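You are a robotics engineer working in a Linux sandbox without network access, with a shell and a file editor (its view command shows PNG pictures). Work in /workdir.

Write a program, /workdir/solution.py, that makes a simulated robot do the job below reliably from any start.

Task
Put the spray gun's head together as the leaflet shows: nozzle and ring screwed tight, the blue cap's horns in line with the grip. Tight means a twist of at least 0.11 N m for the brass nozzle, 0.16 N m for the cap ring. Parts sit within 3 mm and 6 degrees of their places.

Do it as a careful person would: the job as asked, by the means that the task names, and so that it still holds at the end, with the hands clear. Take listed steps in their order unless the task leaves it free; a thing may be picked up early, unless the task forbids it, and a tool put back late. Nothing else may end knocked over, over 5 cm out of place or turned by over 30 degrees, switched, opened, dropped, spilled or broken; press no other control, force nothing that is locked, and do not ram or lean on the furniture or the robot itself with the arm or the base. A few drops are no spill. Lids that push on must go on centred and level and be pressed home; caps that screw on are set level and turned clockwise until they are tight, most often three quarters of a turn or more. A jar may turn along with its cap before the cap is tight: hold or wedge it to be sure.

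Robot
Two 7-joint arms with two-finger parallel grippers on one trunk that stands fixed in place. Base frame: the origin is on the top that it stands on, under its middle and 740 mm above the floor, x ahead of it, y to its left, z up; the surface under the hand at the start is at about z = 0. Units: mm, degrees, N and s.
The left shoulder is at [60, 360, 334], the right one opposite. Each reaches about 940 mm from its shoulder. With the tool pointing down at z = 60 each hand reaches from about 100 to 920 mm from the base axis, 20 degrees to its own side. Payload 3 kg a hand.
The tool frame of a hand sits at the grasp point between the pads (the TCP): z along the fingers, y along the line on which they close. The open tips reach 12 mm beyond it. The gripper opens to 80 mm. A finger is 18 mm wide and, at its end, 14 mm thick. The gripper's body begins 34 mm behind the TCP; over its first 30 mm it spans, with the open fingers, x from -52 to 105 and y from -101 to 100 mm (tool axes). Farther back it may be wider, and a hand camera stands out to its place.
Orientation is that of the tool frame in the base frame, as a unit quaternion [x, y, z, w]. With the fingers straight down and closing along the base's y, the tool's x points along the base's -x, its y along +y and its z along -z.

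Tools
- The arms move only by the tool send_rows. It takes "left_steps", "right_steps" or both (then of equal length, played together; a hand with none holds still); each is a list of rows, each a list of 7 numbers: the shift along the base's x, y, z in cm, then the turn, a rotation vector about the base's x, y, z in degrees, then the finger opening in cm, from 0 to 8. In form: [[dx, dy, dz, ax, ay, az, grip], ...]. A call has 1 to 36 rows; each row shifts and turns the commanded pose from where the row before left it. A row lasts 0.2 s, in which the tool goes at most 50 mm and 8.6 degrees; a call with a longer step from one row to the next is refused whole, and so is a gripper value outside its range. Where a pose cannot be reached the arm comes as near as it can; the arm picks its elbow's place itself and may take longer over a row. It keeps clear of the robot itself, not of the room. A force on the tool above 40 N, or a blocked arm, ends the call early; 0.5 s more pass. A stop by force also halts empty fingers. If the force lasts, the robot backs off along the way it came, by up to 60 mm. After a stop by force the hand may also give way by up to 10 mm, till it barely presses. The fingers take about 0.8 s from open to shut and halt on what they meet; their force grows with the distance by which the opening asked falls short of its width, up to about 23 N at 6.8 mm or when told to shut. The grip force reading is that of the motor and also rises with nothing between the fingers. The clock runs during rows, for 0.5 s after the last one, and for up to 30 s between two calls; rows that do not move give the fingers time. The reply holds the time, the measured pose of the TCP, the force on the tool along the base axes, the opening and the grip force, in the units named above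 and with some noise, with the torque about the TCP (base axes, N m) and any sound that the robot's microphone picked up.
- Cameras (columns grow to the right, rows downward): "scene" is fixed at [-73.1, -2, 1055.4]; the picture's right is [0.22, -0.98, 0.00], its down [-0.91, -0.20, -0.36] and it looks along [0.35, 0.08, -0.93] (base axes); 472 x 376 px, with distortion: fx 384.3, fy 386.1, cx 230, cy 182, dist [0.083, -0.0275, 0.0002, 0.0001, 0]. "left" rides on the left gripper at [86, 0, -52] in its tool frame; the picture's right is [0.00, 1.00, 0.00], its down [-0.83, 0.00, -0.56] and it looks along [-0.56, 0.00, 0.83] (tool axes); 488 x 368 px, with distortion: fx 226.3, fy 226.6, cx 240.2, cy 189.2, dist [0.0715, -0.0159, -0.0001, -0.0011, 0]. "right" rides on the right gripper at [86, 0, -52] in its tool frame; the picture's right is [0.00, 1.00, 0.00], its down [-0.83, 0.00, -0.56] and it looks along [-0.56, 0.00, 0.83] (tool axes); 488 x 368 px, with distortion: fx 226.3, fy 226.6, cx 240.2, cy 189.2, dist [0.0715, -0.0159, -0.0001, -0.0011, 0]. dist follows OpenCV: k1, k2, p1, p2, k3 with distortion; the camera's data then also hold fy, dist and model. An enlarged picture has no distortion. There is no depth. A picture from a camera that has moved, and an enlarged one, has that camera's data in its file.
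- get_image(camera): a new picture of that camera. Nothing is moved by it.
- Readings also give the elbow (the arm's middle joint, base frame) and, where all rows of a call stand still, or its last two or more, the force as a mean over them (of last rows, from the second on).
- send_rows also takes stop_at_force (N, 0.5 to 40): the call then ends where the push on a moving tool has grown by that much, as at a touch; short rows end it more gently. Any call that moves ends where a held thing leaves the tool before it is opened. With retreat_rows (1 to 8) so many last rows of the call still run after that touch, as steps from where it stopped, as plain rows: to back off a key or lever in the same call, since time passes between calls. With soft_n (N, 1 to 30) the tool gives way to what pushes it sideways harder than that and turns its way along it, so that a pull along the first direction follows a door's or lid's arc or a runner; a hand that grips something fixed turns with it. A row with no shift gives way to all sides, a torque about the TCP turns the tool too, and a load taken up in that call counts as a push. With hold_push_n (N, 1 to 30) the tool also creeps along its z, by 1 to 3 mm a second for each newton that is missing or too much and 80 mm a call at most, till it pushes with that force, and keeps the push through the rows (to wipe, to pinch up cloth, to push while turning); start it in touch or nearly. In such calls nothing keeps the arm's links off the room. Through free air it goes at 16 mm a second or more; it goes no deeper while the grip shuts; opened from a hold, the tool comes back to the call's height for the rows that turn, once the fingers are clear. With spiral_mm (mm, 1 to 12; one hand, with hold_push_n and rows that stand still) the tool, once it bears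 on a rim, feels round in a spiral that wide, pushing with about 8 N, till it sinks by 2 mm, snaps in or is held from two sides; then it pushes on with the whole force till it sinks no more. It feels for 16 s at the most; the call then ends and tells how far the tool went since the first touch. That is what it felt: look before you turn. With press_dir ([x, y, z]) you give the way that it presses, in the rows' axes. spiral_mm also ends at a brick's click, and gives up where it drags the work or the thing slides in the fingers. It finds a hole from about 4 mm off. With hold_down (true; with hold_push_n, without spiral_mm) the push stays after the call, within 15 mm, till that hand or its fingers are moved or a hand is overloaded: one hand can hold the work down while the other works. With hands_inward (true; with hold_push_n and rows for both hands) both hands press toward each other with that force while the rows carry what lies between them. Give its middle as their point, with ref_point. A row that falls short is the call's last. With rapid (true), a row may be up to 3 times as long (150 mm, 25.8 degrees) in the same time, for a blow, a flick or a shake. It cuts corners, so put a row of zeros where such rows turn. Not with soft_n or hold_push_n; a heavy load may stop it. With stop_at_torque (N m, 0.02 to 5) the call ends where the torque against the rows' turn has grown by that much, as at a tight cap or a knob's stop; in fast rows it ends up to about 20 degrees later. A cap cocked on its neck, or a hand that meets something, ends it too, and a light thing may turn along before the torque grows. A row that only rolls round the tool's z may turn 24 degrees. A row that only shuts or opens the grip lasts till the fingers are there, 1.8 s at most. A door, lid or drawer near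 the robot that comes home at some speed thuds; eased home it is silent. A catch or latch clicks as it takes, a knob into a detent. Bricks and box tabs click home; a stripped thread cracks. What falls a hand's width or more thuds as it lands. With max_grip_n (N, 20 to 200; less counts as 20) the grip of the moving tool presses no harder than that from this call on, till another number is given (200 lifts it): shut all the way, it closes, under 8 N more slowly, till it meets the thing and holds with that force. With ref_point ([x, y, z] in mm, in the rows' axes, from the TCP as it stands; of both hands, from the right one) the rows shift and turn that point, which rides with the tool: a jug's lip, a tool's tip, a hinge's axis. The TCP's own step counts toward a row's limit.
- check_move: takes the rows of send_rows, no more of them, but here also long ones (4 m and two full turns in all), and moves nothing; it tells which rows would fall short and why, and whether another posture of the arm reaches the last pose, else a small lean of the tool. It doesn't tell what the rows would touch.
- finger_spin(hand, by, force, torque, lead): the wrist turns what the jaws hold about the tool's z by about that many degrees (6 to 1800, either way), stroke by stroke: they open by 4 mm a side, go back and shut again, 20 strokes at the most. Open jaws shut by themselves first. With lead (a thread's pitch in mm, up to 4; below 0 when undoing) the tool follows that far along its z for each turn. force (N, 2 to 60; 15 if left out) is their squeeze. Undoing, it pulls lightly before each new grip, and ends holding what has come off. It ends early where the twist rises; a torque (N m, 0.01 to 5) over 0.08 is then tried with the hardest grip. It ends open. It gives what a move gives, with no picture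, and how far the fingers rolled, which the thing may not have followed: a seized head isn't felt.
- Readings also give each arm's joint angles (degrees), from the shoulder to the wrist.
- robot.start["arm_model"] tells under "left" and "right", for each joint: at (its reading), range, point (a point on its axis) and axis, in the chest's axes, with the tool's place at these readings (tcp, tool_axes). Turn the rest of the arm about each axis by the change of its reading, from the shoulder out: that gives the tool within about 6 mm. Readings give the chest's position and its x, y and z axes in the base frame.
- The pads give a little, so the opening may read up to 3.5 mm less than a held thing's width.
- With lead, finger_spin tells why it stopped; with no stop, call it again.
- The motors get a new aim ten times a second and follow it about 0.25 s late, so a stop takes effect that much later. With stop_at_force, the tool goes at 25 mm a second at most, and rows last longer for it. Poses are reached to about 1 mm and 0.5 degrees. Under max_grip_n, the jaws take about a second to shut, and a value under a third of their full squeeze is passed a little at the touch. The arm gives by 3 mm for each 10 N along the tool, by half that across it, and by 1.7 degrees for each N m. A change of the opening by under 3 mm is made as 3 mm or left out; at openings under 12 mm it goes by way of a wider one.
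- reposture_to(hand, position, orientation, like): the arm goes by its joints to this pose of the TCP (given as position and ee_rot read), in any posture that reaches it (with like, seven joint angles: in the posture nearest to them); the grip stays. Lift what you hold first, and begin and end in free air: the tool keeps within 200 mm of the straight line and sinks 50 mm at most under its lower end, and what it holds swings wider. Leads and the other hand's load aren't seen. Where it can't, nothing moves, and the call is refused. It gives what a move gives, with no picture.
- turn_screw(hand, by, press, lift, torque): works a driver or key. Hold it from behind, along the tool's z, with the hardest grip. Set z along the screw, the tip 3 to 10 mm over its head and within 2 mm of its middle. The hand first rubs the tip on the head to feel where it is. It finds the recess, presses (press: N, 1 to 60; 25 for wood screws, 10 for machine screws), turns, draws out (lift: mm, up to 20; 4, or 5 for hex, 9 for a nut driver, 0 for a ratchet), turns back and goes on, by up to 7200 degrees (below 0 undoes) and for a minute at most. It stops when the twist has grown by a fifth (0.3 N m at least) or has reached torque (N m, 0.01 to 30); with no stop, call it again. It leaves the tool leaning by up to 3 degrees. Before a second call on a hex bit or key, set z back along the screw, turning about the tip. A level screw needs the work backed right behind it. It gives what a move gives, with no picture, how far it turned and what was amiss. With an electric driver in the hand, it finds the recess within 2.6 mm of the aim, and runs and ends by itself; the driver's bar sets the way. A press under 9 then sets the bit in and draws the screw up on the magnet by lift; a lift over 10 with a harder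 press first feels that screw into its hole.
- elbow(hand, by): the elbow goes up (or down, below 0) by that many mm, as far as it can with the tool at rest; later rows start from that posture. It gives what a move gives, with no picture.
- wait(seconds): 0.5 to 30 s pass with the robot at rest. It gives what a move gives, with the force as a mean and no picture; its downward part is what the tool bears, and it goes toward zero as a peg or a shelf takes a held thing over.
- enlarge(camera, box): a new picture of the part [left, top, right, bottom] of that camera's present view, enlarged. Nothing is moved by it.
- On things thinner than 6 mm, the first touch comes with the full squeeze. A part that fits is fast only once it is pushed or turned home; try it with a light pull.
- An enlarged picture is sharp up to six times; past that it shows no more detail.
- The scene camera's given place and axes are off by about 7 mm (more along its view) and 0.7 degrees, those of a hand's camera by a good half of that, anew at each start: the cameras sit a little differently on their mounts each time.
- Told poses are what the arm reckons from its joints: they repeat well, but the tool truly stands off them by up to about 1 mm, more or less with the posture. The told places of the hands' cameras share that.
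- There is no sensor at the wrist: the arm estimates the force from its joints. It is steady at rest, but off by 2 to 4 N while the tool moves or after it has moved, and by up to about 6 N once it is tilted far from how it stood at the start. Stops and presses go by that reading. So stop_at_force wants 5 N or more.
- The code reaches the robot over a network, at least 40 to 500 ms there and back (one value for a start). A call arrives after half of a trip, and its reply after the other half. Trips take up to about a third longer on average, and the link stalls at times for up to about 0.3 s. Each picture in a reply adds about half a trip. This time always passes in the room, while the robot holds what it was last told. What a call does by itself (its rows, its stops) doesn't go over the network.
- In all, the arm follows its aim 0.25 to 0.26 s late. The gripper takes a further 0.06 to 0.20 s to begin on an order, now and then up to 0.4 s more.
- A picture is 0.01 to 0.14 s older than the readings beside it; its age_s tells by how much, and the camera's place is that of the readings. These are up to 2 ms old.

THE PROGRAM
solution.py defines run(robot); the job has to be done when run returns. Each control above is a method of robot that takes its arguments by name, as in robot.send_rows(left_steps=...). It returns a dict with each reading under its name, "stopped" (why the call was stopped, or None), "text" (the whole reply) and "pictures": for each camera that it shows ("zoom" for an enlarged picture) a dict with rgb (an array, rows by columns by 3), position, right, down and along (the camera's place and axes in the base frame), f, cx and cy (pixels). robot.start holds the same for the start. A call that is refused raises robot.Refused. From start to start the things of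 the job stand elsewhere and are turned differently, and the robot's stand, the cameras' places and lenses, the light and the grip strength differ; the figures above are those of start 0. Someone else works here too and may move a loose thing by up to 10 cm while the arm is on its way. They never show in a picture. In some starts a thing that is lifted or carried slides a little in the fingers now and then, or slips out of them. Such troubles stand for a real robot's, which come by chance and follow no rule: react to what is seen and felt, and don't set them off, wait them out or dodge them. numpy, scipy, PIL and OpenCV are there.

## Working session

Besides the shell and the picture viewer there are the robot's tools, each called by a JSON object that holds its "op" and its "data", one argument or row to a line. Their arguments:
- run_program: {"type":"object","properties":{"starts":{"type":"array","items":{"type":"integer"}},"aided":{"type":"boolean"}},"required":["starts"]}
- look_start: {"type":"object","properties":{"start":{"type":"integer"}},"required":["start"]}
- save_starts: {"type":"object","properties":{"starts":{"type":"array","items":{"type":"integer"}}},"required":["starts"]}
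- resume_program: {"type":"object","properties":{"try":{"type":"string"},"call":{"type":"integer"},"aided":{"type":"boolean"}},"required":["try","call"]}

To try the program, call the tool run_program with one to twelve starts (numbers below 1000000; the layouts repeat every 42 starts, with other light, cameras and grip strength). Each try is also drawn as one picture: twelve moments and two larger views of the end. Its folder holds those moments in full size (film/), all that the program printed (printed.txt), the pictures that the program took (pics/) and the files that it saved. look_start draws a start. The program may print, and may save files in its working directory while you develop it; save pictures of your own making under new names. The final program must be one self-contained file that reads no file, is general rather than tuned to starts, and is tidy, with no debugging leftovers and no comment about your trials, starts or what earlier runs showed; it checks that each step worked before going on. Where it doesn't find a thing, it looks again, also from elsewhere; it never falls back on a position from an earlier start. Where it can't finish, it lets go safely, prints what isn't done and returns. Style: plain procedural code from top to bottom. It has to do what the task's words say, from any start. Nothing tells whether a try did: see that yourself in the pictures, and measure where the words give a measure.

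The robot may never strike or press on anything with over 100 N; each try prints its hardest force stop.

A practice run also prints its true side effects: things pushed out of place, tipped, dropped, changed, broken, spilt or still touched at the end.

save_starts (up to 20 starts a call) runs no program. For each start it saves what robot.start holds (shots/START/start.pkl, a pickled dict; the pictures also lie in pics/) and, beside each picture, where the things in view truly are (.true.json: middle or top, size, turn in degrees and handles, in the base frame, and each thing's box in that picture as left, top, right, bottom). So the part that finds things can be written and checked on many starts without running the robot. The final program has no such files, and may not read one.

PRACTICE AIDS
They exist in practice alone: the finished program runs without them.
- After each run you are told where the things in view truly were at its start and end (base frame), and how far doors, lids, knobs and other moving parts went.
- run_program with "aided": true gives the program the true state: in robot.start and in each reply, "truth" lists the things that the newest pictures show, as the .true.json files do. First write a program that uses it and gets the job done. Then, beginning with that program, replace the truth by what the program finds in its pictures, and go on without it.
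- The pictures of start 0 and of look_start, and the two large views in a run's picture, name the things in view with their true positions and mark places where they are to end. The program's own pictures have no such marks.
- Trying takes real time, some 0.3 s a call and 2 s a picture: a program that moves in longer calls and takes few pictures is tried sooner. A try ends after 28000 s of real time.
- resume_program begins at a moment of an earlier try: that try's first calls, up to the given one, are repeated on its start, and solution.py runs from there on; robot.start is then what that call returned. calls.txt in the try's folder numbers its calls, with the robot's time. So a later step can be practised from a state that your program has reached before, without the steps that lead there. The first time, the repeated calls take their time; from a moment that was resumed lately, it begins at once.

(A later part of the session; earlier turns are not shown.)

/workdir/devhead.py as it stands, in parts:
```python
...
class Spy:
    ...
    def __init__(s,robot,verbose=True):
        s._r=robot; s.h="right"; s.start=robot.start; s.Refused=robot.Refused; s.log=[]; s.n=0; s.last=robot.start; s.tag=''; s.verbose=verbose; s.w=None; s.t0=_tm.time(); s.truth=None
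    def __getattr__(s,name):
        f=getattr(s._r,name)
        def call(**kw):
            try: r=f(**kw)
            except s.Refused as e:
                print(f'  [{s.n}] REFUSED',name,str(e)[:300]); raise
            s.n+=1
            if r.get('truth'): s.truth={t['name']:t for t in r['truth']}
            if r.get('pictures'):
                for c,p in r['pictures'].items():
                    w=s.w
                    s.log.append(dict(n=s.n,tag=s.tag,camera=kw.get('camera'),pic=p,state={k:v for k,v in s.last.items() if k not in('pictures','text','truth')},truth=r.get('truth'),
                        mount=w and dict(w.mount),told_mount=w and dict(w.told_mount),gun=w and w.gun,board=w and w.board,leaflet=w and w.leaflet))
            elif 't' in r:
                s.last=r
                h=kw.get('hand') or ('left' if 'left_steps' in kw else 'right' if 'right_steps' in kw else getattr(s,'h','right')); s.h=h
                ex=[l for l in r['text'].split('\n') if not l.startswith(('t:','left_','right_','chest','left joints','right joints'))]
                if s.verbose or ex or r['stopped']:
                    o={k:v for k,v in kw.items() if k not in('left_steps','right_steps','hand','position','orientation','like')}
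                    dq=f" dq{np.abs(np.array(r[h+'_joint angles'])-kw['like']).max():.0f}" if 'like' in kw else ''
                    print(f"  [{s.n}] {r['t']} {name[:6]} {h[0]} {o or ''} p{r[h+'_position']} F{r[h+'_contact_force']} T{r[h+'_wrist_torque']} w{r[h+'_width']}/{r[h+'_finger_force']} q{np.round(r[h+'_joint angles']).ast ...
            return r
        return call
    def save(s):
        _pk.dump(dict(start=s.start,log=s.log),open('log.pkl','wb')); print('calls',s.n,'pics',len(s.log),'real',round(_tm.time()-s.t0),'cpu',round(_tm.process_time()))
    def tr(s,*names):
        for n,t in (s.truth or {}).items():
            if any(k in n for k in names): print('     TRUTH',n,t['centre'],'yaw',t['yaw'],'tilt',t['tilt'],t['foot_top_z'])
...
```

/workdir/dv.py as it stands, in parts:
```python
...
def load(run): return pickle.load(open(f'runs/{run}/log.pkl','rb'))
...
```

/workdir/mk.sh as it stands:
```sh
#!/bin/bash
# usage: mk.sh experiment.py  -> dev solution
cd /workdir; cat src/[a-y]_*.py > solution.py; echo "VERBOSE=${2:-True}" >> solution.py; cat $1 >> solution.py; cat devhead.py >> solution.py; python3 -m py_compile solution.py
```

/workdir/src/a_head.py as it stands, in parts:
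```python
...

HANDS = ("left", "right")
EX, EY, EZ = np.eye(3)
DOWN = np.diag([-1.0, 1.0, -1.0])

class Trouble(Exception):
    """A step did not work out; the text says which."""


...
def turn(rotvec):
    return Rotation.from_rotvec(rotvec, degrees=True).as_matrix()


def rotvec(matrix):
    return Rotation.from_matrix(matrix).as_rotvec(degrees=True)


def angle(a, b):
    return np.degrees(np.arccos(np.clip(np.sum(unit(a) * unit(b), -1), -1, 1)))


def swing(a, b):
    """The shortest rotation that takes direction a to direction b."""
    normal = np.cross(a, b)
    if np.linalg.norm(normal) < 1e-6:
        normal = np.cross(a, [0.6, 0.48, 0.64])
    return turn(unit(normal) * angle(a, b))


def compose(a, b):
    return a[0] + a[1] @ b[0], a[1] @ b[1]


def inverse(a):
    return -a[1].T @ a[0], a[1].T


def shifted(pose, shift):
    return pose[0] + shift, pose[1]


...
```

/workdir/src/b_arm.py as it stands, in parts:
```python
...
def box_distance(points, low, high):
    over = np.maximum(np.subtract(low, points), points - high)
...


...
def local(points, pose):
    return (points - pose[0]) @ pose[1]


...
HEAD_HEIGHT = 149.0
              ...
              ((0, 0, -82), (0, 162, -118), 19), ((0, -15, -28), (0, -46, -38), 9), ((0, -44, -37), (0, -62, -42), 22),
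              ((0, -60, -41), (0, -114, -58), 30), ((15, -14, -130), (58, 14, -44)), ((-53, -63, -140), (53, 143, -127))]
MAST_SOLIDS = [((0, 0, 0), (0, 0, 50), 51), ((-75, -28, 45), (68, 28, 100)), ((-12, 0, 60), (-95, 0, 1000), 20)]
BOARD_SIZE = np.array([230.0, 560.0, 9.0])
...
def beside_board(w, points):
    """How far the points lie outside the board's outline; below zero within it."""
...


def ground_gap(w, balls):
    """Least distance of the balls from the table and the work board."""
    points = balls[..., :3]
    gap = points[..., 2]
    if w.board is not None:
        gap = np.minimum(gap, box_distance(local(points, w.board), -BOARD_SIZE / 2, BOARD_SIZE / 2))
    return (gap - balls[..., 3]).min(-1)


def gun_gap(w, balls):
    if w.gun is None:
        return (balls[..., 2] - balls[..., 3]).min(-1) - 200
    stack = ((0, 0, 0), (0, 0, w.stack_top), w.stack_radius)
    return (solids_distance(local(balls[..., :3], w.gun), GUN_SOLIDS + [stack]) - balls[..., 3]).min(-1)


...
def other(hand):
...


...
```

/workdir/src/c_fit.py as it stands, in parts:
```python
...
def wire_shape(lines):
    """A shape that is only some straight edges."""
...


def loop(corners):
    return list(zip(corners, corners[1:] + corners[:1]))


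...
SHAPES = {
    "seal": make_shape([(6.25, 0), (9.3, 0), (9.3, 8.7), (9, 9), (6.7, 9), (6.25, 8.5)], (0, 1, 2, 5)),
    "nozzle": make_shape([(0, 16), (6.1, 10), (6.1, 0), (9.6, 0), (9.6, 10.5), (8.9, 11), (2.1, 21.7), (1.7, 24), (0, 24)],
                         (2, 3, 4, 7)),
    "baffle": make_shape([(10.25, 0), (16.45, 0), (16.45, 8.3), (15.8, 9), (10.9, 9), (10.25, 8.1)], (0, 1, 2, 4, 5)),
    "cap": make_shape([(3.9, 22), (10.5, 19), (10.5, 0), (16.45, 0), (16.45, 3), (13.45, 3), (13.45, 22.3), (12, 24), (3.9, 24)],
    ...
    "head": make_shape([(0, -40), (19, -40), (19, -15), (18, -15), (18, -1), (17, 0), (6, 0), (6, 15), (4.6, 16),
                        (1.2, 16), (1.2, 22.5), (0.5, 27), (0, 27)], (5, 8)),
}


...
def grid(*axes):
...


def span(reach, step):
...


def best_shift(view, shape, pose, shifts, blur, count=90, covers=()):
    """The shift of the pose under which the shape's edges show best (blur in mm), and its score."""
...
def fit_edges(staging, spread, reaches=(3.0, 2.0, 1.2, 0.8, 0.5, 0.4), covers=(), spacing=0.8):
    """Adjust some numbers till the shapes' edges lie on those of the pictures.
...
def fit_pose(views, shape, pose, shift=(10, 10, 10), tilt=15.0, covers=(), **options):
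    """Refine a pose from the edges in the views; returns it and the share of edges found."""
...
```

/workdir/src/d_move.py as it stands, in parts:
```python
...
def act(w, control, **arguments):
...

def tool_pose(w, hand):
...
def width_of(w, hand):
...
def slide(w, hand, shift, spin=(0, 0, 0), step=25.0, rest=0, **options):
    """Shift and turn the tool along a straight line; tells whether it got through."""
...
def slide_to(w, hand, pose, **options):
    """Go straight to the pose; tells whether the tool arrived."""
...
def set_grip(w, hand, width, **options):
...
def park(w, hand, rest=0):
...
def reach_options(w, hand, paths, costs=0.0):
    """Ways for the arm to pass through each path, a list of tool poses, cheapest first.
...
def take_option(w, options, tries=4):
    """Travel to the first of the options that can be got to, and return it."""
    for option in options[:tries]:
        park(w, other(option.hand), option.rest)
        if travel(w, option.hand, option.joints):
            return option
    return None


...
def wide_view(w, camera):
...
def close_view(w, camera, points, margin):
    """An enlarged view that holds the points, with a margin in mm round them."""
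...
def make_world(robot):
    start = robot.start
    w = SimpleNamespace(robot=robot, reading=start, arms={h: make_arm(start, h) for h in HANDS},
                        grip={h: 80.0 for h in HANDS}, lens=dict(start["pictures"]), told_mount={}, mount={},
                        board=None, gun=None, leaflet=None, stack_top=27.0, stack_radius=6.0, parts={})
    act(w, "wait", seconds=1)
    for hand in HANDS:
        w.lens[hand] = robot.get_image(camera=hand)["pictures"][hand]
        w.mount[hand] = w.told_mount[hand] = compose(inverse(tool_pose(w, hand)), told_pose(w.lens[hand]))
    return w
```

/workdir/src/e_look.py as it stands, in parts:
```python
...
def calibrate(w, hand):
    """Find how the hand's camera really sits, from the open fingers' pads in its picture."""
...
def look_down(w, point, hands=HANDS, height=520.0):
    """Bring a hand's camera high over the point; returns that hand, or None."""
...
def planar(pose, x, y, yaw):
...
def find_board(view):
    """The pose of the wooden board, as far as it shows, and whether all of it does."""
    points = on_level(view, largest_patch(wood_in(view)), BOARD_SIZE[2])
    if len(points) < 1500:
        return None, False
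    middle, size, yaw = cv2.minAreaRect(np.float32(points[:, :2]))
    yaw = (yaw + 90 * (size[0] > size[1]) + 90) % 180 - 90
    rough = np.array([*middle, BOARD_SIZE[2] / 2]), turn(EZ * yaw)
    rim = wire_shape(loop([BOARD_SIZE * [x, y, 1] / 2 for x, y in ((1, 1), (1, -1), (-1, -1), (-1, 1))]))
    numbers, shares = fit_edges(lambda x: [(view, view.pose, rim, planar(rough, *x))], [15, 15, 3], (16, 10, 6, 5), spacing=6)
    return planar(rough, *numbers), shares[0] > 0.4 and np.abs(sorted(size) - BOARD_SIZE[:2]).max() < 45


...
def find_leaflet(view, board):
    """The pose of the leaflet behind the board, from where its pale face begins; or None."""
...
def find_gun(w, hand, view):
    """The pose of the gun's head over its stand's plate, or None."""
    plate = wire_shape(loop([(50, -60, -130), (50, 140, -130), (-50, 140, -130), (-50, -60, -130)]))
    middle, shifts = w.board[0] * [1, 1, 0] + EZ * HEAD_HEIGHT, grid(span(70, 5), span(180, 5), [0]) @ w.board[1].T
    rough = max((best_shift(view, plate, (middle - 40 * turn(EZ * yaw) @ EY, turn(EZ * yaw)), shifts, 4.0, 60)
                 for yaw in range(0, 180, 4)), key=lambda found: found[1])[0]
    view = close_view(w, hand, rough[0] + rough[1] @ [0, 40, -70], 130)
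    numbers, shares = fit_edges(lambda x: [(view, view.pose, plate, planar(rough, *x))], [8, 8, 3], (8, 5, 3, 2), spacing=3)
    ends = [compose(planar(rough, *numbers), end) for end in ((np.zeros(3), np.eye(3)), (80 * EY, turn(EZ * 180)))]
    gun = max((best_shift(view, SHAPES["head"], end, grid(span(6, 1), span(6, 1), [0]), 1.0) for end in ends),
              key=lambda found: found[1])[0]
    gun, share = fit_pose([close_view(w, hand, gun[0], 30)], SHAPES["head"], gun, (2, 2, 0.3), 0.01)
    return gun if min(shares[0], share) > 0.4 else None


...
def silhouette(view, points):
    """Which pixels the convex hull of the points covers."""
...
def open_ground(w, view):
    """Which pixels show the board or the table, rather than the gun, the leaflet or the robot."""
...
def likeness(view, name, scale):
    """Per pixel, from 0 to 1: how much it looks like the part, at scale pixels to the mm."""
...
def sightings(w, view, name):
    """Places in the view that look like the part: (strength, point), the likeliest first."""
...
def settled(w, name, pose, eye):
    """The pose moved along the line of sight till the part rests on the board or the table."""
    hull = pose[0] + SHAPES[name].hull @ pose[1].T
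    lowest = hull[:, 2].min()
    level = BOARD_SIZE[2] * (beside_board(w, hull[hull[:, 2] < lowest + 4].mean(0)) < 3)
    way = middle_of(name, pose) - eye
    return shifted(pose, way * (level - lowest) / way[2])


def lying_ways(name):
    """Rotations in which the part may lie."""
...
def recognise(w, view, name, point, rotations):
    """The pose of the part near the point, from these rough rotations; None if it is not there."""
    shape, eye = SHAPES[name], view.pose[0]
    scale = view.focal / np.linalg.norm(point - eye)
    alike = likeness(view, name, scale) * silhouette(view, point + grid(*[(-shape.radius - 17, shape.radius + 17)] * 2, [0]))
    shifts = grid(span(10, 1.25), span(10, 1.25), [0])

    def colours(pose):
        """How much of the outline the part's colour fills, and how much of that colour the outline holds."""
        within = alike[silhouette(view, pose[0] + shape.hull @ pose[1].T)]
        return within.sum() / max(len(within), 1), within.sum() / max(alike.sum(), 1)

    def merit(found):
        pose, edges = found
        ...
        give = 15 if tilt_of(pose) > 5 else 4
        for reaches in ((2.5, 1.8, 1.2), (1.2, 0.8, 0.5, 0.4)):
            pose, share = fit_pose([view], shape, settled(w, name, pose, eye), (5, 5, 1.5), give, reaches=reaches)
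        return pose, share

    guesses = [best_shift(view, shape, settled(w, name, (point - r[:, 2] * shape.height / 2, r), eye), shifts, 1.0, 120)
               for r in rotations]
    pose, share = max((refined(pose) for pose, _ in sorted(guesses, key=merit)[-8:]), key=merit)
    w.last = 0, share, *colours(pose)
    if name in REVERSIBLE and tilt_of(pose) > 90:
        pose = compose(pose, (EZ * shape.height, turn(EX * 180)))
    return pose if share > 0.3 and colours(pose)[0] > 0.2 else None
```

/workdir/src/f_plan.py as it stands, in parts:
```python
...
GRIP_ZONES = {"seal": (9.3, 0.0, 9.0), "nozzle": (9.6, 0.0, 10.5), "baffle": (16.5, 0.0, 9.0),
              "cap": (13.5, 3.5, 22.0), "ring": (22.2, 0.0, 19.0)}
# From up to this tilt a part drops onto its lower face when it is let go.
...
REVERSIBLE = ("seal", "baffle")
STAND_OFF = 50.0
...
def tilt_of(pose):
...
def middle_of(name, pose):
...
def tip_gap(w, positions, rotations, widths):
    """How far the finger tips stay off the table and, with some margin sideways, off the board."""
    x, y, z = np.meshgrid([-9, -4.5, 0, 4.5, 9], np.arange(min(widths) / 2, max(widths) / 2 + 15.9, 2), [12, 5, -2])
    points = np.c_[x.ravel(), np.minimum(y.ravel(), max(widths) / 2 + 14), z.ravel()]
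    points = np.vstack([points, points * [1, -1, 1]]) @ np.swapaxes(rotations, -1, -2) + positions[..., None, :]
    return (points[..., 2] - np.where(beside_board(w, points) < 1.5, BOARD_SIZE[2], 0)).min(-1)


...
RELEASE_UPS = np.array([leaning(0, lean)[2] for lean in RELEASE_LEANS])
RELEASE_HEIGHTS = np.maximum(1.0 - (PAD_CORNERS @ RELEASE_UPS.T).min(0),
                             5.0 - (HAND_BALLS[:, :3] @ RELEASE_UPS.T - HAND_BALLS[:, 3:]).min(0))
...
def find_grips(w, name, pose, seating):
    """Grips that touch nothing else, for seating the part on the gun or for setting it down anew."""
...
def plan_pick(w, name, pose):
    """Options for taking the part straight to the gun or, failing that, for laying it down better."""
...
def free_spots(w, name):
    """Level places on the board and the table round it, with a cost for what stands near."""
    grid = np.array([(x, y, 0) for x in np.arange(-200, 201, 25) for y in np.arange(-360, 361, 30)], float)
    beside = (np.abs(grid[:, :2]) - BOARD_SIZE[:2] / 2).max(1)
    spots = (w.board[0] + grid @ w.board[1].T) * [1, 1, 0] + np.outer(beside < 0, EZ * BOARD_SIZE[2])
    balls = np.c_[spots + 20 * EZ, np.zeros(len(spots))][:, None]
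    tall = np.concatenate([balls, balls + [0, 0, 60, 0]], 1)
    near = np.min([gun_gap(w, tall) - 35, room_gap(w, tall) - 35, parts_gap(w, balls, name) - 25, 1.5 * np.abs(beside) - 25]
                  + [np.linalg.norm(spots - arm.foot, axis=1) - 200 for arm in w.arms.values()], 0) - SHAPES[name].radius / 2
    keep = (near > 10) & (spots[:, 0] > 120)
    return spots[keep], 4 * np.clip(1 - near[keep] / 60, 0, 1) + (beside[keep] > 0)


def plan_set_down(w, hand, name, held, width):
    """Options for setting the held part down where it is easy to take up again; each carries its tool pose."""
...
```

```bash
cd /workdir && python3 - <<'E'
p='/workdir/src/b_arm.py'; s=open(p).read()
s=s.replace("((15, -14, -130), (58, 14, -44)), ((-53, -63, -140), (53, 143, -127))]","((15, -14, -130), (58, 14, -44))]\nPLATE = (-50, -60, -HEAD_HEIGHT), (50, 140, -130)")
a=s.index('def ground_gap'); b=s.index('def gun_gap')
s=s[:a]+'''def ground_level(w, points, margin):
    """The height of the table, the board or the stand's plate under the points, each taken wider by the margin."""
    on_plate = box_distance(local(points, w.gun)[..., :2], PLATE[0][:2], PLATE[1][:2]) < margin
    return np.where(on_plate, HEAD_HEIGHT + PLATE[1][2], np.where(beside_board(w, points) < margin, BOARD_SIZE[2], 0))


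def ground_gap(w, balls):
    """Least distance of the balls from the table, the work board and the stand's plate."""
    points = balls[..., :3]
    gap = points[..., 2]
    if w.gun is not None:
        gap = np.min([gap, box_distance(local(points, w.board), -BOARD_SIZE / 2, BOARD_SIZE / 2),
                      box_distance(local(points, w.gun), *PLATE)], 0)
    return (gap - balls[..., 3]).min(-1)


'''+s[b:]
open(p,'w').write(s)

p='/workdir/src/f_plan.py'; s=open(p).read()
s=s.replace("np.where(beside_board(w, points) < 1.5, BOARD_SIZE[2], 0)","ground_level(w, points, 1.5)")
s=s.replace('"ring": (22.2, 0.0, 19.0)}','"ring": (22.2, 7.5, 19.0)}')
s=s.replace("""    grid = np.array([(x, y, 0) for x in np.arange(-200, 201, 25) for y in np.arange(-360, 361, 30)], float)
    beside = (np.abs(grid[:, :2]) - BOARD_SIZE[:2] / 2).max(1)
    spots = (w.board[0] + grid @ w.board[1].T) * [1, 1, 0] + np.outer(beside < 0, EZ * BOARD_SIZE[2])
""","""    spots = (w.board[0] + grid(span(200, 25), span(360, 30), [0]) @ w.board[1].T) * [1, 1, 0]
    spots[:, 2], beside = ground_level(w, spots, 0), beside_board(w, spots)
""").replace("keep = (near > 10) & (spots[:, 0] > 120)","keep = (near > 10) & (spots[:, 0] > 120) & (ground_level(w, spots, 40) <= BOARD_SIZE[2])")
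open(p,'w').write(s)

p='/workdir/src/e_look.py'; s=open(p).read()
s=s.replace('''    level = BOARD_SIZE[2] * (beside_board(w, hull[hull[:, 2] < lowest + 4].mean(0)) < 3)
''','''    level = ground_level(w, hull[hull[:, 2] < lowest + 4].mean(0), 3)
''')
s=s.replace('''    rim = wire_shape(loop([BOARD_SIZE * [x, y, 1] / 2 for x, y in ((1, 1), (1, -1), (-1, -1), (-1, 1))]))
    numbers, shares = fit_edges(lambda x: [(view, view.pose, rim, planar(rough, *x))],''','''    numbers, shares = fit_edges(lambda x: [(view, view.pose, SHAPES["board"], planar(rough, *x))],''')
s=s.replace('''    plate = wire_shape(loop([(50, -60, -130), (50, 140, -130), (-50, 140, -130), (-50, -60, -130)]))
    middle,''','''    plate = top_rim(*PLATE)
    middle,''')
s=s.replace('''    alike = likeness(view, name, scale) * silhouette(view, point + grid(*[(-shape.radius - 17, shape.radius + 17)] * 2, [0]))
''','''    shown = open_ground(w, view) * silhouette(view, point + grid(*[(-shape.radius - 17, shape.radius + 17)] * 2, [-15, 15])) > 0
    alike = likeness(view, name, scale) * shown
''').replace("within = alike[silhouette(view, pose[0] + shape.hull @ pose[1].T)]","within = alike[shown & silhouette(view, pose[0] + shape.hull @ pose[1].T)]")
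s=s.replace('''    w.last = 0, share, *colours(pose)
''','''    fill, held = colours(pose)
    print('   recognise', name, middle_of(name, pose), round(tilt_of(pose)), np.round(np.array([share, fill, held]) * 100))  #DBG
''').replace("return pose if share > 0.3 and colours(pose)[0] > 0.2 else None","return pose if share > 0.42 and fill > 0.25 and held > 0.55 else None")
s+='''

def spot_parts(w, hand, view, names):
    """Take a close look at whatever looks like one of these parts in the view, and note those that are."""
    for name in names:
        for _, point in sightings(w, view, name):
            pose = recognise(w, close_view(w, hand, point, 40), name, point, lying_ways(name))
            if pose:
                w.parts[name] = pose
                break


def loose_parts(w):
    return [name for name in ORDER if name not in w.seated]


def survey(w):
    """Find the board, the leaflet, the gun and the loose parts from high above."""
    places = [np.array([310.0, y, 0]) for y in (0, -450, 450, -200, 200)]
    for _ in range(8):
        point = places.pop(0) if places else np.array([400.0, 0, 0])
        hand = look_down(w, point, height=540)
        view = hand and wide_view(w, hand)
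        board, whole = find_board(view) if view else (None, False)
        if board is None:
            continue
        above = board[0] * [1, 1, 0] + 30 * EX
        if np.linalg.norm((above - point) * [2, 1, 1]) > 150:
            places.insert(0, above)
        elif whole:
            w.board, w.leaflet = board, find_leaflet(view, board)
            gun = find_gun(w, hand, view)
            if gun:
                w.gun = gun
                spot_parts(w, hand, view, loose_parts(w))
                return
            places.insert(0, above + np.array([-40, 40, 0]) * (1 if point[1] < above[1] + 20 else -1))
    raise Trouble("the gun is not to be seen")


def search(w, name):
    """Look for a part, from over where it was and then from all round the board."""
    middle = w.board[0] * [1, 1, 0]
    places = [(0, 0, 540), (-90, 250, 420), (-90, -250, 420), (130, 220, 460), (130, -220, 460), (-110, 0, 400), (120, 0, 460),
              (50, 520, 500), (50, -520, 500)]
    if name in w.parts:
        places.insert(0, (*(w.parts.pop(name)[0] - middle)[:2] * 0.7, 450))
    for x, y, height in places:
        hand = look_down(w, middle + [x, y, 0], height=height)
        if hand:
            spot_parts(w, hand, wide_view(w, hand), loose_parts(w))
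            if name in w.parts:
                return
    raise Trouble(f"the {name} is not to be seen")


def look_closely(w, hand, name):
    """Measure a part again, and the board's edge beside it; tells whether it was still there."""
    middle = middle_of(name, w.parts[name])
    view = close_view(w, hand, middle, SHAPES[name].radius + 24)
    pose = recognise(w, view, name, middle, [w.parts[name][1]] + lying_ways(name))
    if pose:
        w.parts[name] = pose
        numbers, shares = fit_edges(lambda x: [(view, view.pose, SHAPES["board"], planar(w.board, *x, 0))], [2, 2], (3, 2, 1.2),
                                    [(SHAPES[name], pose)], 1.5)
        print('   board', numbers, shares)  #DBG
        if shares[0] > 0.5:
            w.board = planar(w.board, *numbers, 0)
    return pose is not None


def find_held(view, name, held):
    """The pose in the tool of the part between the fingers, which may have slid or swung; None if it does not show."""
    shape = SHAPES[name]
    shifts = grid(span(7, 1), [0], span(9, 1)) @ view.tool[1].T

    def moved(pose, numbers):
        pivot = middle_of(name, pose)
        spin = turn(numbers[3:5] @ np.eye(3)[:2])
        return compose(view.tool, (pivot + numbers[:3] + spin @ (pose[0] - pivot), spin @ pose[1] @ turn(EZ * numbers[5])))

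    def refined(pose, spread):
        numbers, shares = fit_edges(lambda x: [(view, view.pose, shape, moved(pose, x))], spread, (2.0, 1.2, 0.8, 0.5, 0.4))
        return compose(inverse(view.tool), moved(pose, numbers)), shares[0]

    spin = 0.01 if shape.round else 6
    guesses = [best_shift(view, shape, moved(held, np.array([0, 0, 0, 0, pitch, 0])), shifts, 0.8) for pitch in span(48, 8)]
    rough = max(guesses, key=lambda guess: guess[1])[0]
    slipped = refined(compose(inverse(view.tool), rough), [2, 0.5, 2, 1.5, 8, spin])
    kept = refined(held, [0.7, 0.3, 2, 0.7, 1.2, spin])
    print('   held', name, *[f"{p[0]} ax{p[1][:, 2] * 57.3} {s:.2f}" for p, s in ((held, 0), kept, slipped)])  #DBG
    pose, share = slipped if slipped[1] > kept[1] + 0.06 else kept
    return pose if share > 0.35 else None


def stack_shapes(w):
    return [(SHAPES["head"], w.gun)] + [(SHAPES[name], compose(w.gun, pose)) for name, pose in w.seated.items()]


def find_head(w, view, covers=()):
    """Measure the head again, with what sits on it; tells whether it was where it should be."""
    stack = stack_shapes(w)
    covers = list(covers) + stack[1:]
    shapes = [stack[0]] + stack[-1:] * (len(stack) > 1)
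    rough, _ = best_shift(view, *stack[0], grid(span(5, 0.7), span(5, 0.7), [0]), 0.7, 120, covers)
    start = rough[0] - w.gun[0]
    numbers, shares = fit_edges(lambda x: [(view, view.pose, SHAPES["head"], shifted(w.gun, start + x))],
                                [1.5, 1.5, 0.6], (1.2, 0.8, 0.5, 0.4), [(s, shifted(p, start * (i >= len(covers) - len(stack) + 1))) for i, (s, p) in enumerate(covers)])
    print('   head', w.gun[0] + start + numbers, start + numbers, shares)  #DBG
    if shares[0] > 0.3:
        w.gun = shifted(w.gun, start + numbers)
    return shares[0] > 0.3
'''
open(p,'w').write(s)

p='/workdir/src/c_fit.py'; s=open(p).read()
s=s.replace('''def loop(corners):
    return list(zip(corners, corners[1:] + corners[:1]))
''','''def top_rim(low, high):
    """The four upper edges of a box."""
    corners = [(x, y, high[2]) for x, y in (low[:2], (low[0], high[1]), high[:2], (high[0], low[1]))]
    return wire_shape(list(zip(corners, corners[1:] + corners[:1])))
''').replace('''(0.5, 27), (0, 27)], (5, 8)),
''','''(0.5, 27), (0, 27)], (5, 8)),
    "board": top_rim(-BOARD_SIZE / 2, BOARD_SIZE / 2),
''')
open(p,'w').write(s)
p='/workdir/src/a_head.py'; s=open(p).read()
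s=s.replace('HANDS = ("left", "right")\n','HANDS = ("left", "right")\nORDER = ("seal", "nozzle", "baffle", "cap", "ring")\n')
open(p,'w').write(s)
p='/workdir/src/d_move.py'; s=open(p).read()
s=s.replace("stack_radius=6.0, parts={})","stack_radius=6.0, parts={}, seated={})")
open(p,'w').write(s)
E
grep -n "fingers rolled\|truth" runs/017_start0/printed.txt | head -3 | cut -c1-200; ls runs/017_start0 runs/017_start0/film | head -30
```

```text
2:  [4] 324.3 finger r {'by': 60, 'force': 15, 'torque': 0.2, 'lead': 1.0} p[260.3, 94.0, 170.9] F[-0.4, -0.1, 0.1] T[0.16, 0.09, -0.14] w30.0/0.1 q[37, 7, 29, 138, -4, 37, 6]  ['fingers rolled: 60.0'
8:  [5] 331.4 finger r {'by': 60, 'force': 15, 'torque': 0.2, 'lead': 1.0} p[259.7, 94.7, 170.8] F[-0.2, 1.3, -0.7] T[-0.05, 0.1, -0.07] w30.8/0.1 q[42, 7, 24, 138, -4, 37, 66]  ['fingers rolled: 60.0
14:  [6] 344.7 finger r {'by': 60, 'force': 15, 'torque': 0.28, 'lead': 1.0} p[259.4, 94.7, 170.7] F[-0.7, 0.8, 0.1] T[-0.07, -0.08, -0.02] w29.6/0.0 q[41, 7, 25, 138, -4, 36, 65]  ['fingers rolled: 6
runs/017_start0:
calls.txt
film
film.png
log.pkl
pics
printed.txt
solution.py

runs/017_start0/film:
00_241s.png
01_257s.png
02_257s.png
03_291s.png
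04_315s.png
05_315s.png
06_331s.png
07_331s.png
08_358s.png
09_384s.png
10_384s.png
11_384s.png
```

```bash
cd /workdir && python3 - <<'E'
p='/workdir/src/e_look.py'; s=open(p).read()
a=s.index('def stack_shapes')
s=s[:a]+'''def stack_shapes(w, but=None):
    return [(SHAPES[name], compose(w.gun, pose)) for name, pose in w.seated.items() if name != but]


def find_head(w, view, covers=()):
    """Measure the gun's head again; tells whether it shows where it should."""
    rough, _ = best_shift(view, SHAPES["head"], w.gun, grid(span(5, 0.7), span(5, 0.7), [0]), 0.7, 120, [*covers, *stack_shapes(w)])
    covers = [*covers] + [(shape, shifted(pose, rough[0] - w.gun[0])) for shape, pose in stack_shapes(w)]
    numbers, shares = fit_edges(lambda x: [(view, view.pose, SHAPES["head"], shifted(rough, x))], [1.5, 1.5, 0.5],
                                (1.2, 0.8, 0.5, 0.4), covers, 0.5)
    print('   head', rough[0] + numbers, rough[0] + numbers - w.gun[0], shares * 100)  #DBG
    if shares[0] > 0.3:
        w.gun = shifted(rough, numbers)
    return shares[0] > 0.3


def find_on_gun(w, view, name):
    """The pose, in the gun's frame, of a part that is on the head; None if it does not show there."""
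    shape, covers = SHAPES[name], [(SHAPES["head"], w.gun)] + stack_shapes(w, name)
    shifts = grid([0], [0], np.arange(-3, 24, 0.6))
    guesses = [best_shift(view, shape, compose(w.gun, (EZ * HOME[name], turn(EZ * yaw))), shifts, 0.7, 200, covers)
               for yaw in ([0] if shape.round else span(90, 6))]
    pose, share = fit_pose([view], shape, max(guesses, key=lambda guess: guess[1])[0], (0.3, 0.3, 2), 2, covers,
                           reaches=(1.5, 1.0, 0.6, 0.4), spacing=0.5)
    pose = compose(inverse(w.gun), pose)
    print('   on gun', name, pose[0], rotvec(pose[1]), round(share, 2))  #DBG
    return pose if share > 0.4 else None
'''
s=s.replace('''    if name in REVERSIBLE and tilt_of(pose) > 90:
        pose = compose(pose, (EZ * shape.height, turn(EX * 180)))
''','''    if name in REVERSIBLE and tilt_of(pose) > 90:
        pose = compose(pose, (EZ * shape.height, turn(EX * 180)))
    if tilt_of(pose) < 6:
        rotation = swing(pose[1][:, 2], EZ) @ pose[1]
        pose = middle_of(name, pose) - EZ * shape.height / 2, rotation
''')
open(p,'w').write(s)
p='/workdir/src/a_head.py'; s=open(p).read()
s=s.replace('''"cap", "ring")
''','''"cap", "ring")
# How high a part's lower face is over the head's face: once it is set on, and once it is home.
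SET_ON = {"seal": 0.0, "nozzle": 12.0, "baffle": 0.0, "cap": 9.0, "ring": -1.0}
HOME = {"seal": 0.0, "nozzle": 9.0, "baffle": 0.0, "cap": 9.0, "ring": -6.0}
''').replace('''    """A step did not work out; the text says which."""
''','''    """The job cannot go on; the text says why."""


class Setback(Exception):
    """A step did not work out and is to be begun again; the text says which."""
''')
open(p,'w').write(s)
p='/workdir/src/d_move.py'; s=open(p).read()
s=s.replace('''        park(w, other(option.hand), option.rest)
''','''        park(w, other(option.hand), option.rest)
        if hasattr(option, "grip"):
            set_grip(w, option.hand, option.grip.opening)
''')
open(p,'w').write(s)
E
cat > src/g_job.py <<'E'


# ---------------------------------------------------------------- the steps of the job

def holding(w, hand):
    return w.grip[hand] == 0 and width_of(w, hand) > 4


def stand_off(pose):
    return shifted(pose, -pose[1][:, 2] * STAND_OFF)


def approach(w, name):
    """Bring an open hand near the part and look at it from there; returns the hand and its grip."""
    for _ in range(5):
        if name not in w.parts:
            search(w, name)
        option = take_option(w, plan_pick(w, name, w.parts[name]))
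        if not option:
            raise Setback("no hand gets at it")
        if not look_closely(w, option.hand, name):
            search(w, name)
            continue
        position, rotation = tool_pose(w, option.hand)
        grips = [(grip.cost + 0.15 * swung, k, grip) for k, grip in enumerate(find_grips(w, name, w.parts[name], option.grip.seating))
                 for swung in [np.linalg.norm(rotvec(grip.pose[1] @ rotation.T))]
                 if swung < 14 and np.linalg.norm(stand_off(grip.pose)[0] - position) < 22 and grip.cost < option.grip.cost + 3]
        if grips:
            return option.hand, min(grips)[2]
    raise Setback("it is never where the hand expects it")


def look_at_held(w, hand, name, held, also=()):
    """Check that the hand still has the part, and how; returns its pose in the tool and the view."""
    if not holding(w, hand):
        raise Setback("it has left the fingers")
    view = close_view(w, hand, [middle_of(name, compose(tool_pose(w, hand), held)), *also], SHAPES[name].radius + 12)
    held = find_held(view, name, held)
    if held is None:
        raise Setback("it sits askew in the fingers")
    w.held[hand] = held
    return held, view


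def take_up(w, name):
    """Pick the part up; returns the hand, and whether it can take the part to the gun as it holds it."""
    hand, grip = approach(w, name)
    print('GRIP', name, hand, grip.seating, grip.pose[0], grip.pose[1][:, 2], grip.pose[1][:, 1], grip.held[0], round(grip.cost, 1))  #DBG
    if abs(w.grip[hand] - grip.opening) > 3:
        set_grip(w, hand, grip.opening)
    if not slide_to(w, hand, stand_off(grip.pose)):
        raise Setback("the hand does not get over it")
    slide_to(w, hand, grip.pose, step=8, stop_at_force=12)
    if np.linalg.norm(tool_pose(w, hand)[0] - grip.pose[0]) > 2.5:
        raise Setback("something is in the fingers' way")
    if not -4 < set_grip(w, hand, 0) - grip.width < 2:
        set_grip(w, hand, grip.opening)
        raise Setback("the fingers did not close on it")
    w.held[hand] = grip.held
    slide(w, hand, EZ * STAND_OFF, rest=1)
    look_at_held(w, hand, name, grip.held)
    return hand, grip.seating


def set_down(w, hand, name):
    """Put the held part down where it is easy to take, upright if the grip allows it."""
    width = width_of(w, hand)
    option = take_option(w, plan_set_down(w, hand, name, w.held[hand], width))
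    if not option:
        raise Setback("there is no place to set it down")
    position, rotation = option.pose
    level = ground_level(w, position, 0)
    held, _ = look_at_held(w, hand, name, w.held[hand])
    lowest = min(((held[0] + SHAPES[name].hull @ held[1].T) @ rotation[2]).min() - 0.3,
                 -RELEASE_HEIGHTS[angle(RELEASE_UPS, rotation[2]).argmin()])
    slide_to(w, hand, (np.r_[position[:2], level - lowest], rotation), step=8, stop_at_force=7)
    w.parts[name] = compose(tool_pose(w, hand), held)
    print('DOWN', name, w.parts[name][0], tilt_of(w.parts[name]))  #DBG
    set_grip(w, hand, width + 15)
    act(w, "wait", seconds=0.5)
    slide(w, hand, EZ * STAND_OFF, rest=1)
    if not look_closely(w, hand, name):
        search(w, name)


def over_head(w, held, level, yaw):
    """The tool pose that has the held part on the head's axis, at this level and turned by yaw."""
    return compose(compose(w.gun, (EZ * level, turn(EZ * yaw))), inverse(held))


def head_options(w, hand, held, level, yaws):
    """Arm options for bringing a held part down the head's axis, with room to roll the hand there."""
    return reach_options(w, hand, [[over_head(w, held, w.stack_top + 45, yaw)]
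                                   + [over_head(w, held, level, yaw + roll) for roll in (0, -40, 0, 40, 0)] for yaw in yaws])


def note_seated(w, name, pose):
    w.seated[name] = pose
    w.stack_top = max([27.0] + [p[0][2] + SHAPES[n].height for n, p in w.seated.items()])
    w.stack_radius = max(SHAPES[n].radius for n in w.seated)


def rise_and_look(w, hand, name):
    """Lift the open hand off the head and see how the part sits there; None if it is not there."""
    position, rotation = tool_pose(w, hand)
    slide(w, hand, EZ * max(w.gun[0][2] + w.stack_top + 22 - position[2], 0), rest=1)
    view = close_view(w, hand, [w.gun[0] - 8 * EZ, w.gun[0] + EZ * w.stack_top], 25)
    pose = find_head(w, view) and find_on_gun(w, view, name)
    if pose:
        note_seated(w, name, pose)
    return pose or None


def set_on(w, hand, name):
    """Lower the held part onto the head, let go and check that it sits there."""
    held, yaws = w.held[hand], (0, 180) if name == "cap" else range(0, 360, 20)
    option = take_option(w, head_options(w, hand, held, SET_ON[name], yaws))
    if not option:
        raise Setback("the hand does not get it to the gun")
    yaw = yaws[option.index]
    for attempt in range(4):
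        for clearance in (4, 4, 4):
            held, view = look_at_held(w, hand, name, held, [w.gun[0]])
            if angle(held[1][:, 2], -EZ) > 14:
                raise Setback("it has swung in the fingers")
            if not find_head(w, view, [(SHAPES[name], compose(view.tool, held))]):
                raise Setback("the head is not where it was")
            aim = over_head(w, held, w.stack_top + clearance, yaw)
            near = np.linalg.norm(aim[0] - tool_pose(w, hand)[0]) < 3
            slide_to(w, hand, aim, step=12, rest=1)
            if near:
                break
        slide_to(w, hand, over_head(w, held, SET_ON[name] - 3 - 3*(name=='ring'), yaw), step=4, stop_at_force=7)
        short = local(compose(tool_pose(w, hand), held)[0], w.gun)[2] - SET_ON[name]
        print('SHORT', name, short)  #DBG
        if short < 2.5:
            break
        slide_to(w, hand, aim, step=12, rest=1)
    else:
        raise Setback("it does not go on")
    set_grip(w, hand, width_of(w, hand) + 10)
    w.parts.pop(name, None)
    note_seated(w, name, (EZ * SET_ON[name], np.eye(3)))
    if not rise_and_look(w, hand, name):
        raise Trouble("it is not on the head")


def screw(w, hand, name):
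    pitch, torque, above = {"nozzle": (1.0, 0.14, 13.0), "ring": (1.5, 0.2, 21.0)}[name]
    for _ in range(4):
        level = w.seated[name][0][2]
        rotation = tool_pose(w, hand)[1]
        slide_to(w, hand, (w.gun[0] + EZ * (level + above), swing(rotation[:, 2], -EZ) @ rotation), step=8, stop_at_force=10)
        act(w, "finger_spin", hand=hand, by=1800, force=15, torque=torque, lead=pitch)
        w.grip[hand], stopped = width_of(w, hand), w.reading["stopped"]
        w.robot.tr(name, 'cap', 'baffle')  #DBG
        rise_and_look(w, hand, name)
        w.robot.tr(name, 'cap', 'baffle')  #DBG
        if stopped:
            break


def fit_part(w, name):
    for _ in range(6):
        w.robot.snap(w)  #DBG
        hand, seating = take_up(w, name)
        if seating:
            set_on(w, hand, name)
            w.robot.tr(name)  #DBG
            w.hand = hand
            return
        set_down(w, hand, name)
        w.robot.tr(name)  #DBG
E
sed -i 's/parts={}, seated={})/parts={}, seated={}, held={})/' src/d_move.py
python3 - <<'E'
p='/workdir/devhead.py'; s=open(p).read()
s=s.replace('''    def save(s):
        _pk.dump(dict(start=s.start,log=s.log),open('log.pkl','wb'))''','''    def snap(s,w):
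        d={k:v for k,v in vars(w).items() if k not in('robot','reading','lens')}
        d['lens']={c:{**{k:v for k,v in p.items() if k!='rgb'},'size':p['rgb'].shape} for c,p in w.lens.items()}
        s.snaps[s.n]=_pk.dumps(d); print('SNAP',s.n,s.last['t'])
    def restore(s,blob,n):
        import base64,zlib
        w=SimpleNamespace(robot=s,reading=s.start,**_pk.loads(zlib.decompress(base64.b64decode(blob)))); s.w=w; s.n=n
        for p in w.lens.values(): p['rgb']=np.zeros(p['size'],np.uint8)
        act(w,'wait',seconds=.5)
        return w
    def save(s):
        _pk.dump(dict(start=s.start,log=s.log,snaps=s.snaps),open('log.pkl','wb'))''').replace("s.truth=None\n","s.truth=None; s.snaps={}\n")
s=s.replace("leaflet=w and w.leaflet))","leaflet=w and w.leaflet,parts=w and dict(w.parts),seated=w and dict(w.seated),held=w and dict(w.held),stack=w and (w.stack_top,w.stack_radius),by=_tb.extract_stack()[-4].name))")
open(p,'w').write(s)
E
cat > snap.py <<'E'
# usage: snap.py run n  -> writes blob.py with BLOB, N
import sys,pickle,base64,zlib,glob
d=pickle.load(open(sorted(glob.glob(f'/workdir/runs/{sys.argv[1]}*'),key=len)[0]+'/log.pkl','rb')); n=int(sys.argv[2])
open('/workdir/blob.py','w').write(f"BLOB={base64.b64encode(zlib.compress(d['snaps'][n]))!r}\nNCALL={n}\n")
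E
cat > e9.py <<'E'
def job(robot):
    w=make_world(robot); robot.w=w
    for h in HANDS: print(calibrate(w,h))
    survey(w)
    held=(EZ*13,DOWN)
    costs={h:[o.cost for o in head_options(w,h,held,0,range(0,360,40))][:1] for h in HANDS}; print(costs)
    w.fitters=[h for h in HANDS if costs[h]]
    for name in ORDER:
        fit_part(w,name); robot.snap(w)
        if name=='nozzle': screw(w,w.hand,name)
E
./mk.sh e9.py False
```

```text
(no output)
```

{"op": "run_program", "data": {
  "starts": [0,7,3,1],
  "aided": true
}}

```text
start 0: the program ran to its end; ended at 77 s after 61 calls; force stops 0; side effects: gun seal is still touched; picture: runs/021_start0/film.png
truly, at the start (base frame, mm): nozzle seal middle [126.0, 202.0, 5.0], turned 111.0 degrees; air baffle middle [347.0, 354.0, 14.0], turned -132.0 degrees; air cap middle [349.0, -98.0, 27.0], turned -94.0 degrees; brass nozzle middle [257.0, -148.0, 18.0], turned -125.0 degrees; cap ring middle [121.0, -20.0, 11.0], turned 41.0 degrees; spray gun leaflet middle [537.0, 7.0, 133.0], turned -94.0 degrees
truly, at the end (base frame, mm): nozzle seal middle [260.0, 97.0, 186.0], turned 89.0 degrees; air baffle middle [347.0, 354.0, 14.0], turned -132.0 degrees; air cap middle [349.0, -98.0, 27.0], turned -94.0 degrees; brass nozzle middle [257.0, -148.0, 18.0], turned -125.0 degrees; cap ring middle [121.0, -20.0, 11.0], turned 41.0 degrees; spray gun middle [260.0, 113.0, 93.0], turned -90.0 degrees; spray gun work board middle [280.0, 100.0, 5.0], turned -90.0 degrees; spray gun leaflet middle [537.0, 7.0, 133.0], turned -94.0 degrees
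<run_path>.Setback: it does not go on

start 7: the program ran to its end; ended at 101 s after 63 calls; force stops 0; side effects: none; picture: runs/021_start7/film.png
truly, at the start (base frame, mm): nozzle seal middle [252.0, 217.0, 14.0], turned -79.0 degrees; air baffle middle [289.0, 297.0, 5.0], turned -144.0 degrees; air cap middle [303.0, -318.0, 14.0], turned 170.0 degrees; brass nozzle middle [231.0, -99.0, 18.0], turned 4.0 degrees; cap ring middle [456.0, 76.0, 17.0], turned 37.0 degrees; spray gun leaflet middle [613.0, -56.0, 133.0], turned -93.0 degrees; spray gun middle [310.0, 13.0, 93.0], turned -90.0 degrees; spray gun work board middle [330.0, 0.0, 5.0], turned -90.0 degrees
truly, at the end (base frame, mm): air cap middle [303.0, -318.0, 14.0], turned 170.0 degrees; brass nozzle middle [377.0, -212.0, 18.0], turned -30.0 degrees; cap ring middle [456.0, 76.0, 17.0], turned 37.0 degrees; spray gun middle [310.0, 13.0, 93.0], turned -90.0 degrees; spray gun work board middle [330.0, 0.0, 5.0], turned -90.0 degrees; spray gun leaflet middle [613.0, -56.0, 133.0], turned -93.0 degrees
<run_path>.Setback: no hand gets at it

start 3: the program ran to its end; ended at 33 s after 25 calls; force stops 0; side effects: none; picture: runs/021_start3/film.png
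truly, at the start (base frame, mm): air baffle middle [340.0, 246.0, 14.0], turned -116.0 degrees; air cap middle [152.0, -29.0, 23.0], turned 26.0 degrees; brass nozzle middle [240.0, -252.0, 9.0], turned 55.0 degrees; cap ring middle [292.0, -244.0, 16.0], turned 93.0 degrees; spray gun leaflet middle [529.0, 87.0, 133.0], turned -87.0 degrees; spray gun middle [260.0, 63.0, 93.0], turned -90.0 degrees; spray gun work board middle [280.0, 50.0, 5.0], turned -90.0 degrees
truly, at the end (base frame, mm): nozzle seal middle [153.0, 203.0, 5.0], turned 72.0 degrees; air baffle middle [340.0, 246.0, 14.0], turned -116.0 degrees; air cap middle [152.0, -29.0, 23.0], turned 26.0 degrees; spray gun middle [260.0, 63.0, 93.0], turned -90.0 degrees; spray gun work board middle [280.0, 50.0, 5.0], turned -90.0 degrees; spray gun leaflet middle [529.0, 87.0, 133.0], turned -87.0 degrees
<run_path>.Setback: the hand does not get over it

start 1: the program ran to its end; ended at 78 s after 50 calls; force stops 0; side effects: gun seal is still touched; picture: runs/021_start1/film.png
truly, at the start (base frame, mm): nozzle seal middle [162.0, 167.0, 5.0], turned -140.0 degrees; air baffle middle [227.0, 272.0, 14.0], turned -13.0 degrees; air cap middle [360.0, -210.0, 27.0], turned 84.0 degrees; brass nozzle middle [204.0, -85.0, 10.0], turned 95.0 degrees; cap ring middle [394.0, -293.0, 16.0], turned -145.0 degrees; spray gun leaflet middle [588.0, -115.0, 133.0], turned -91.0 degrees; spray gun middle [310.0, 13.0, 93.0], turned -90.0 degrees
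truly, at the end (base frame, mm): nozzle seal middle [311.0, -7.0, 186.0], turned -21.0 degrees; air baffle middle [227.0, 272.0, 14.0], turned -13.0 degrees; air cap middle [360.0, -210.0, 27.0], turned 84.0 degrees; brass nozzle middle [204.0, -85.0, 10.0], turned 95.0 degrees; cap ring middle [394.0, -293.0, 16.0], turned -145.0 degrees; spray gun middle [310.0, 13.0, 93.0], turned -90.0 degrees; spray gun work board middle [330.0, 0.0, 5.0], turned -90.0 degrees; spray gun leaflet middle [588.0, -115.0, 133.0], turned -91.0 degrees
<run_path>.Setback: it does not go on
```

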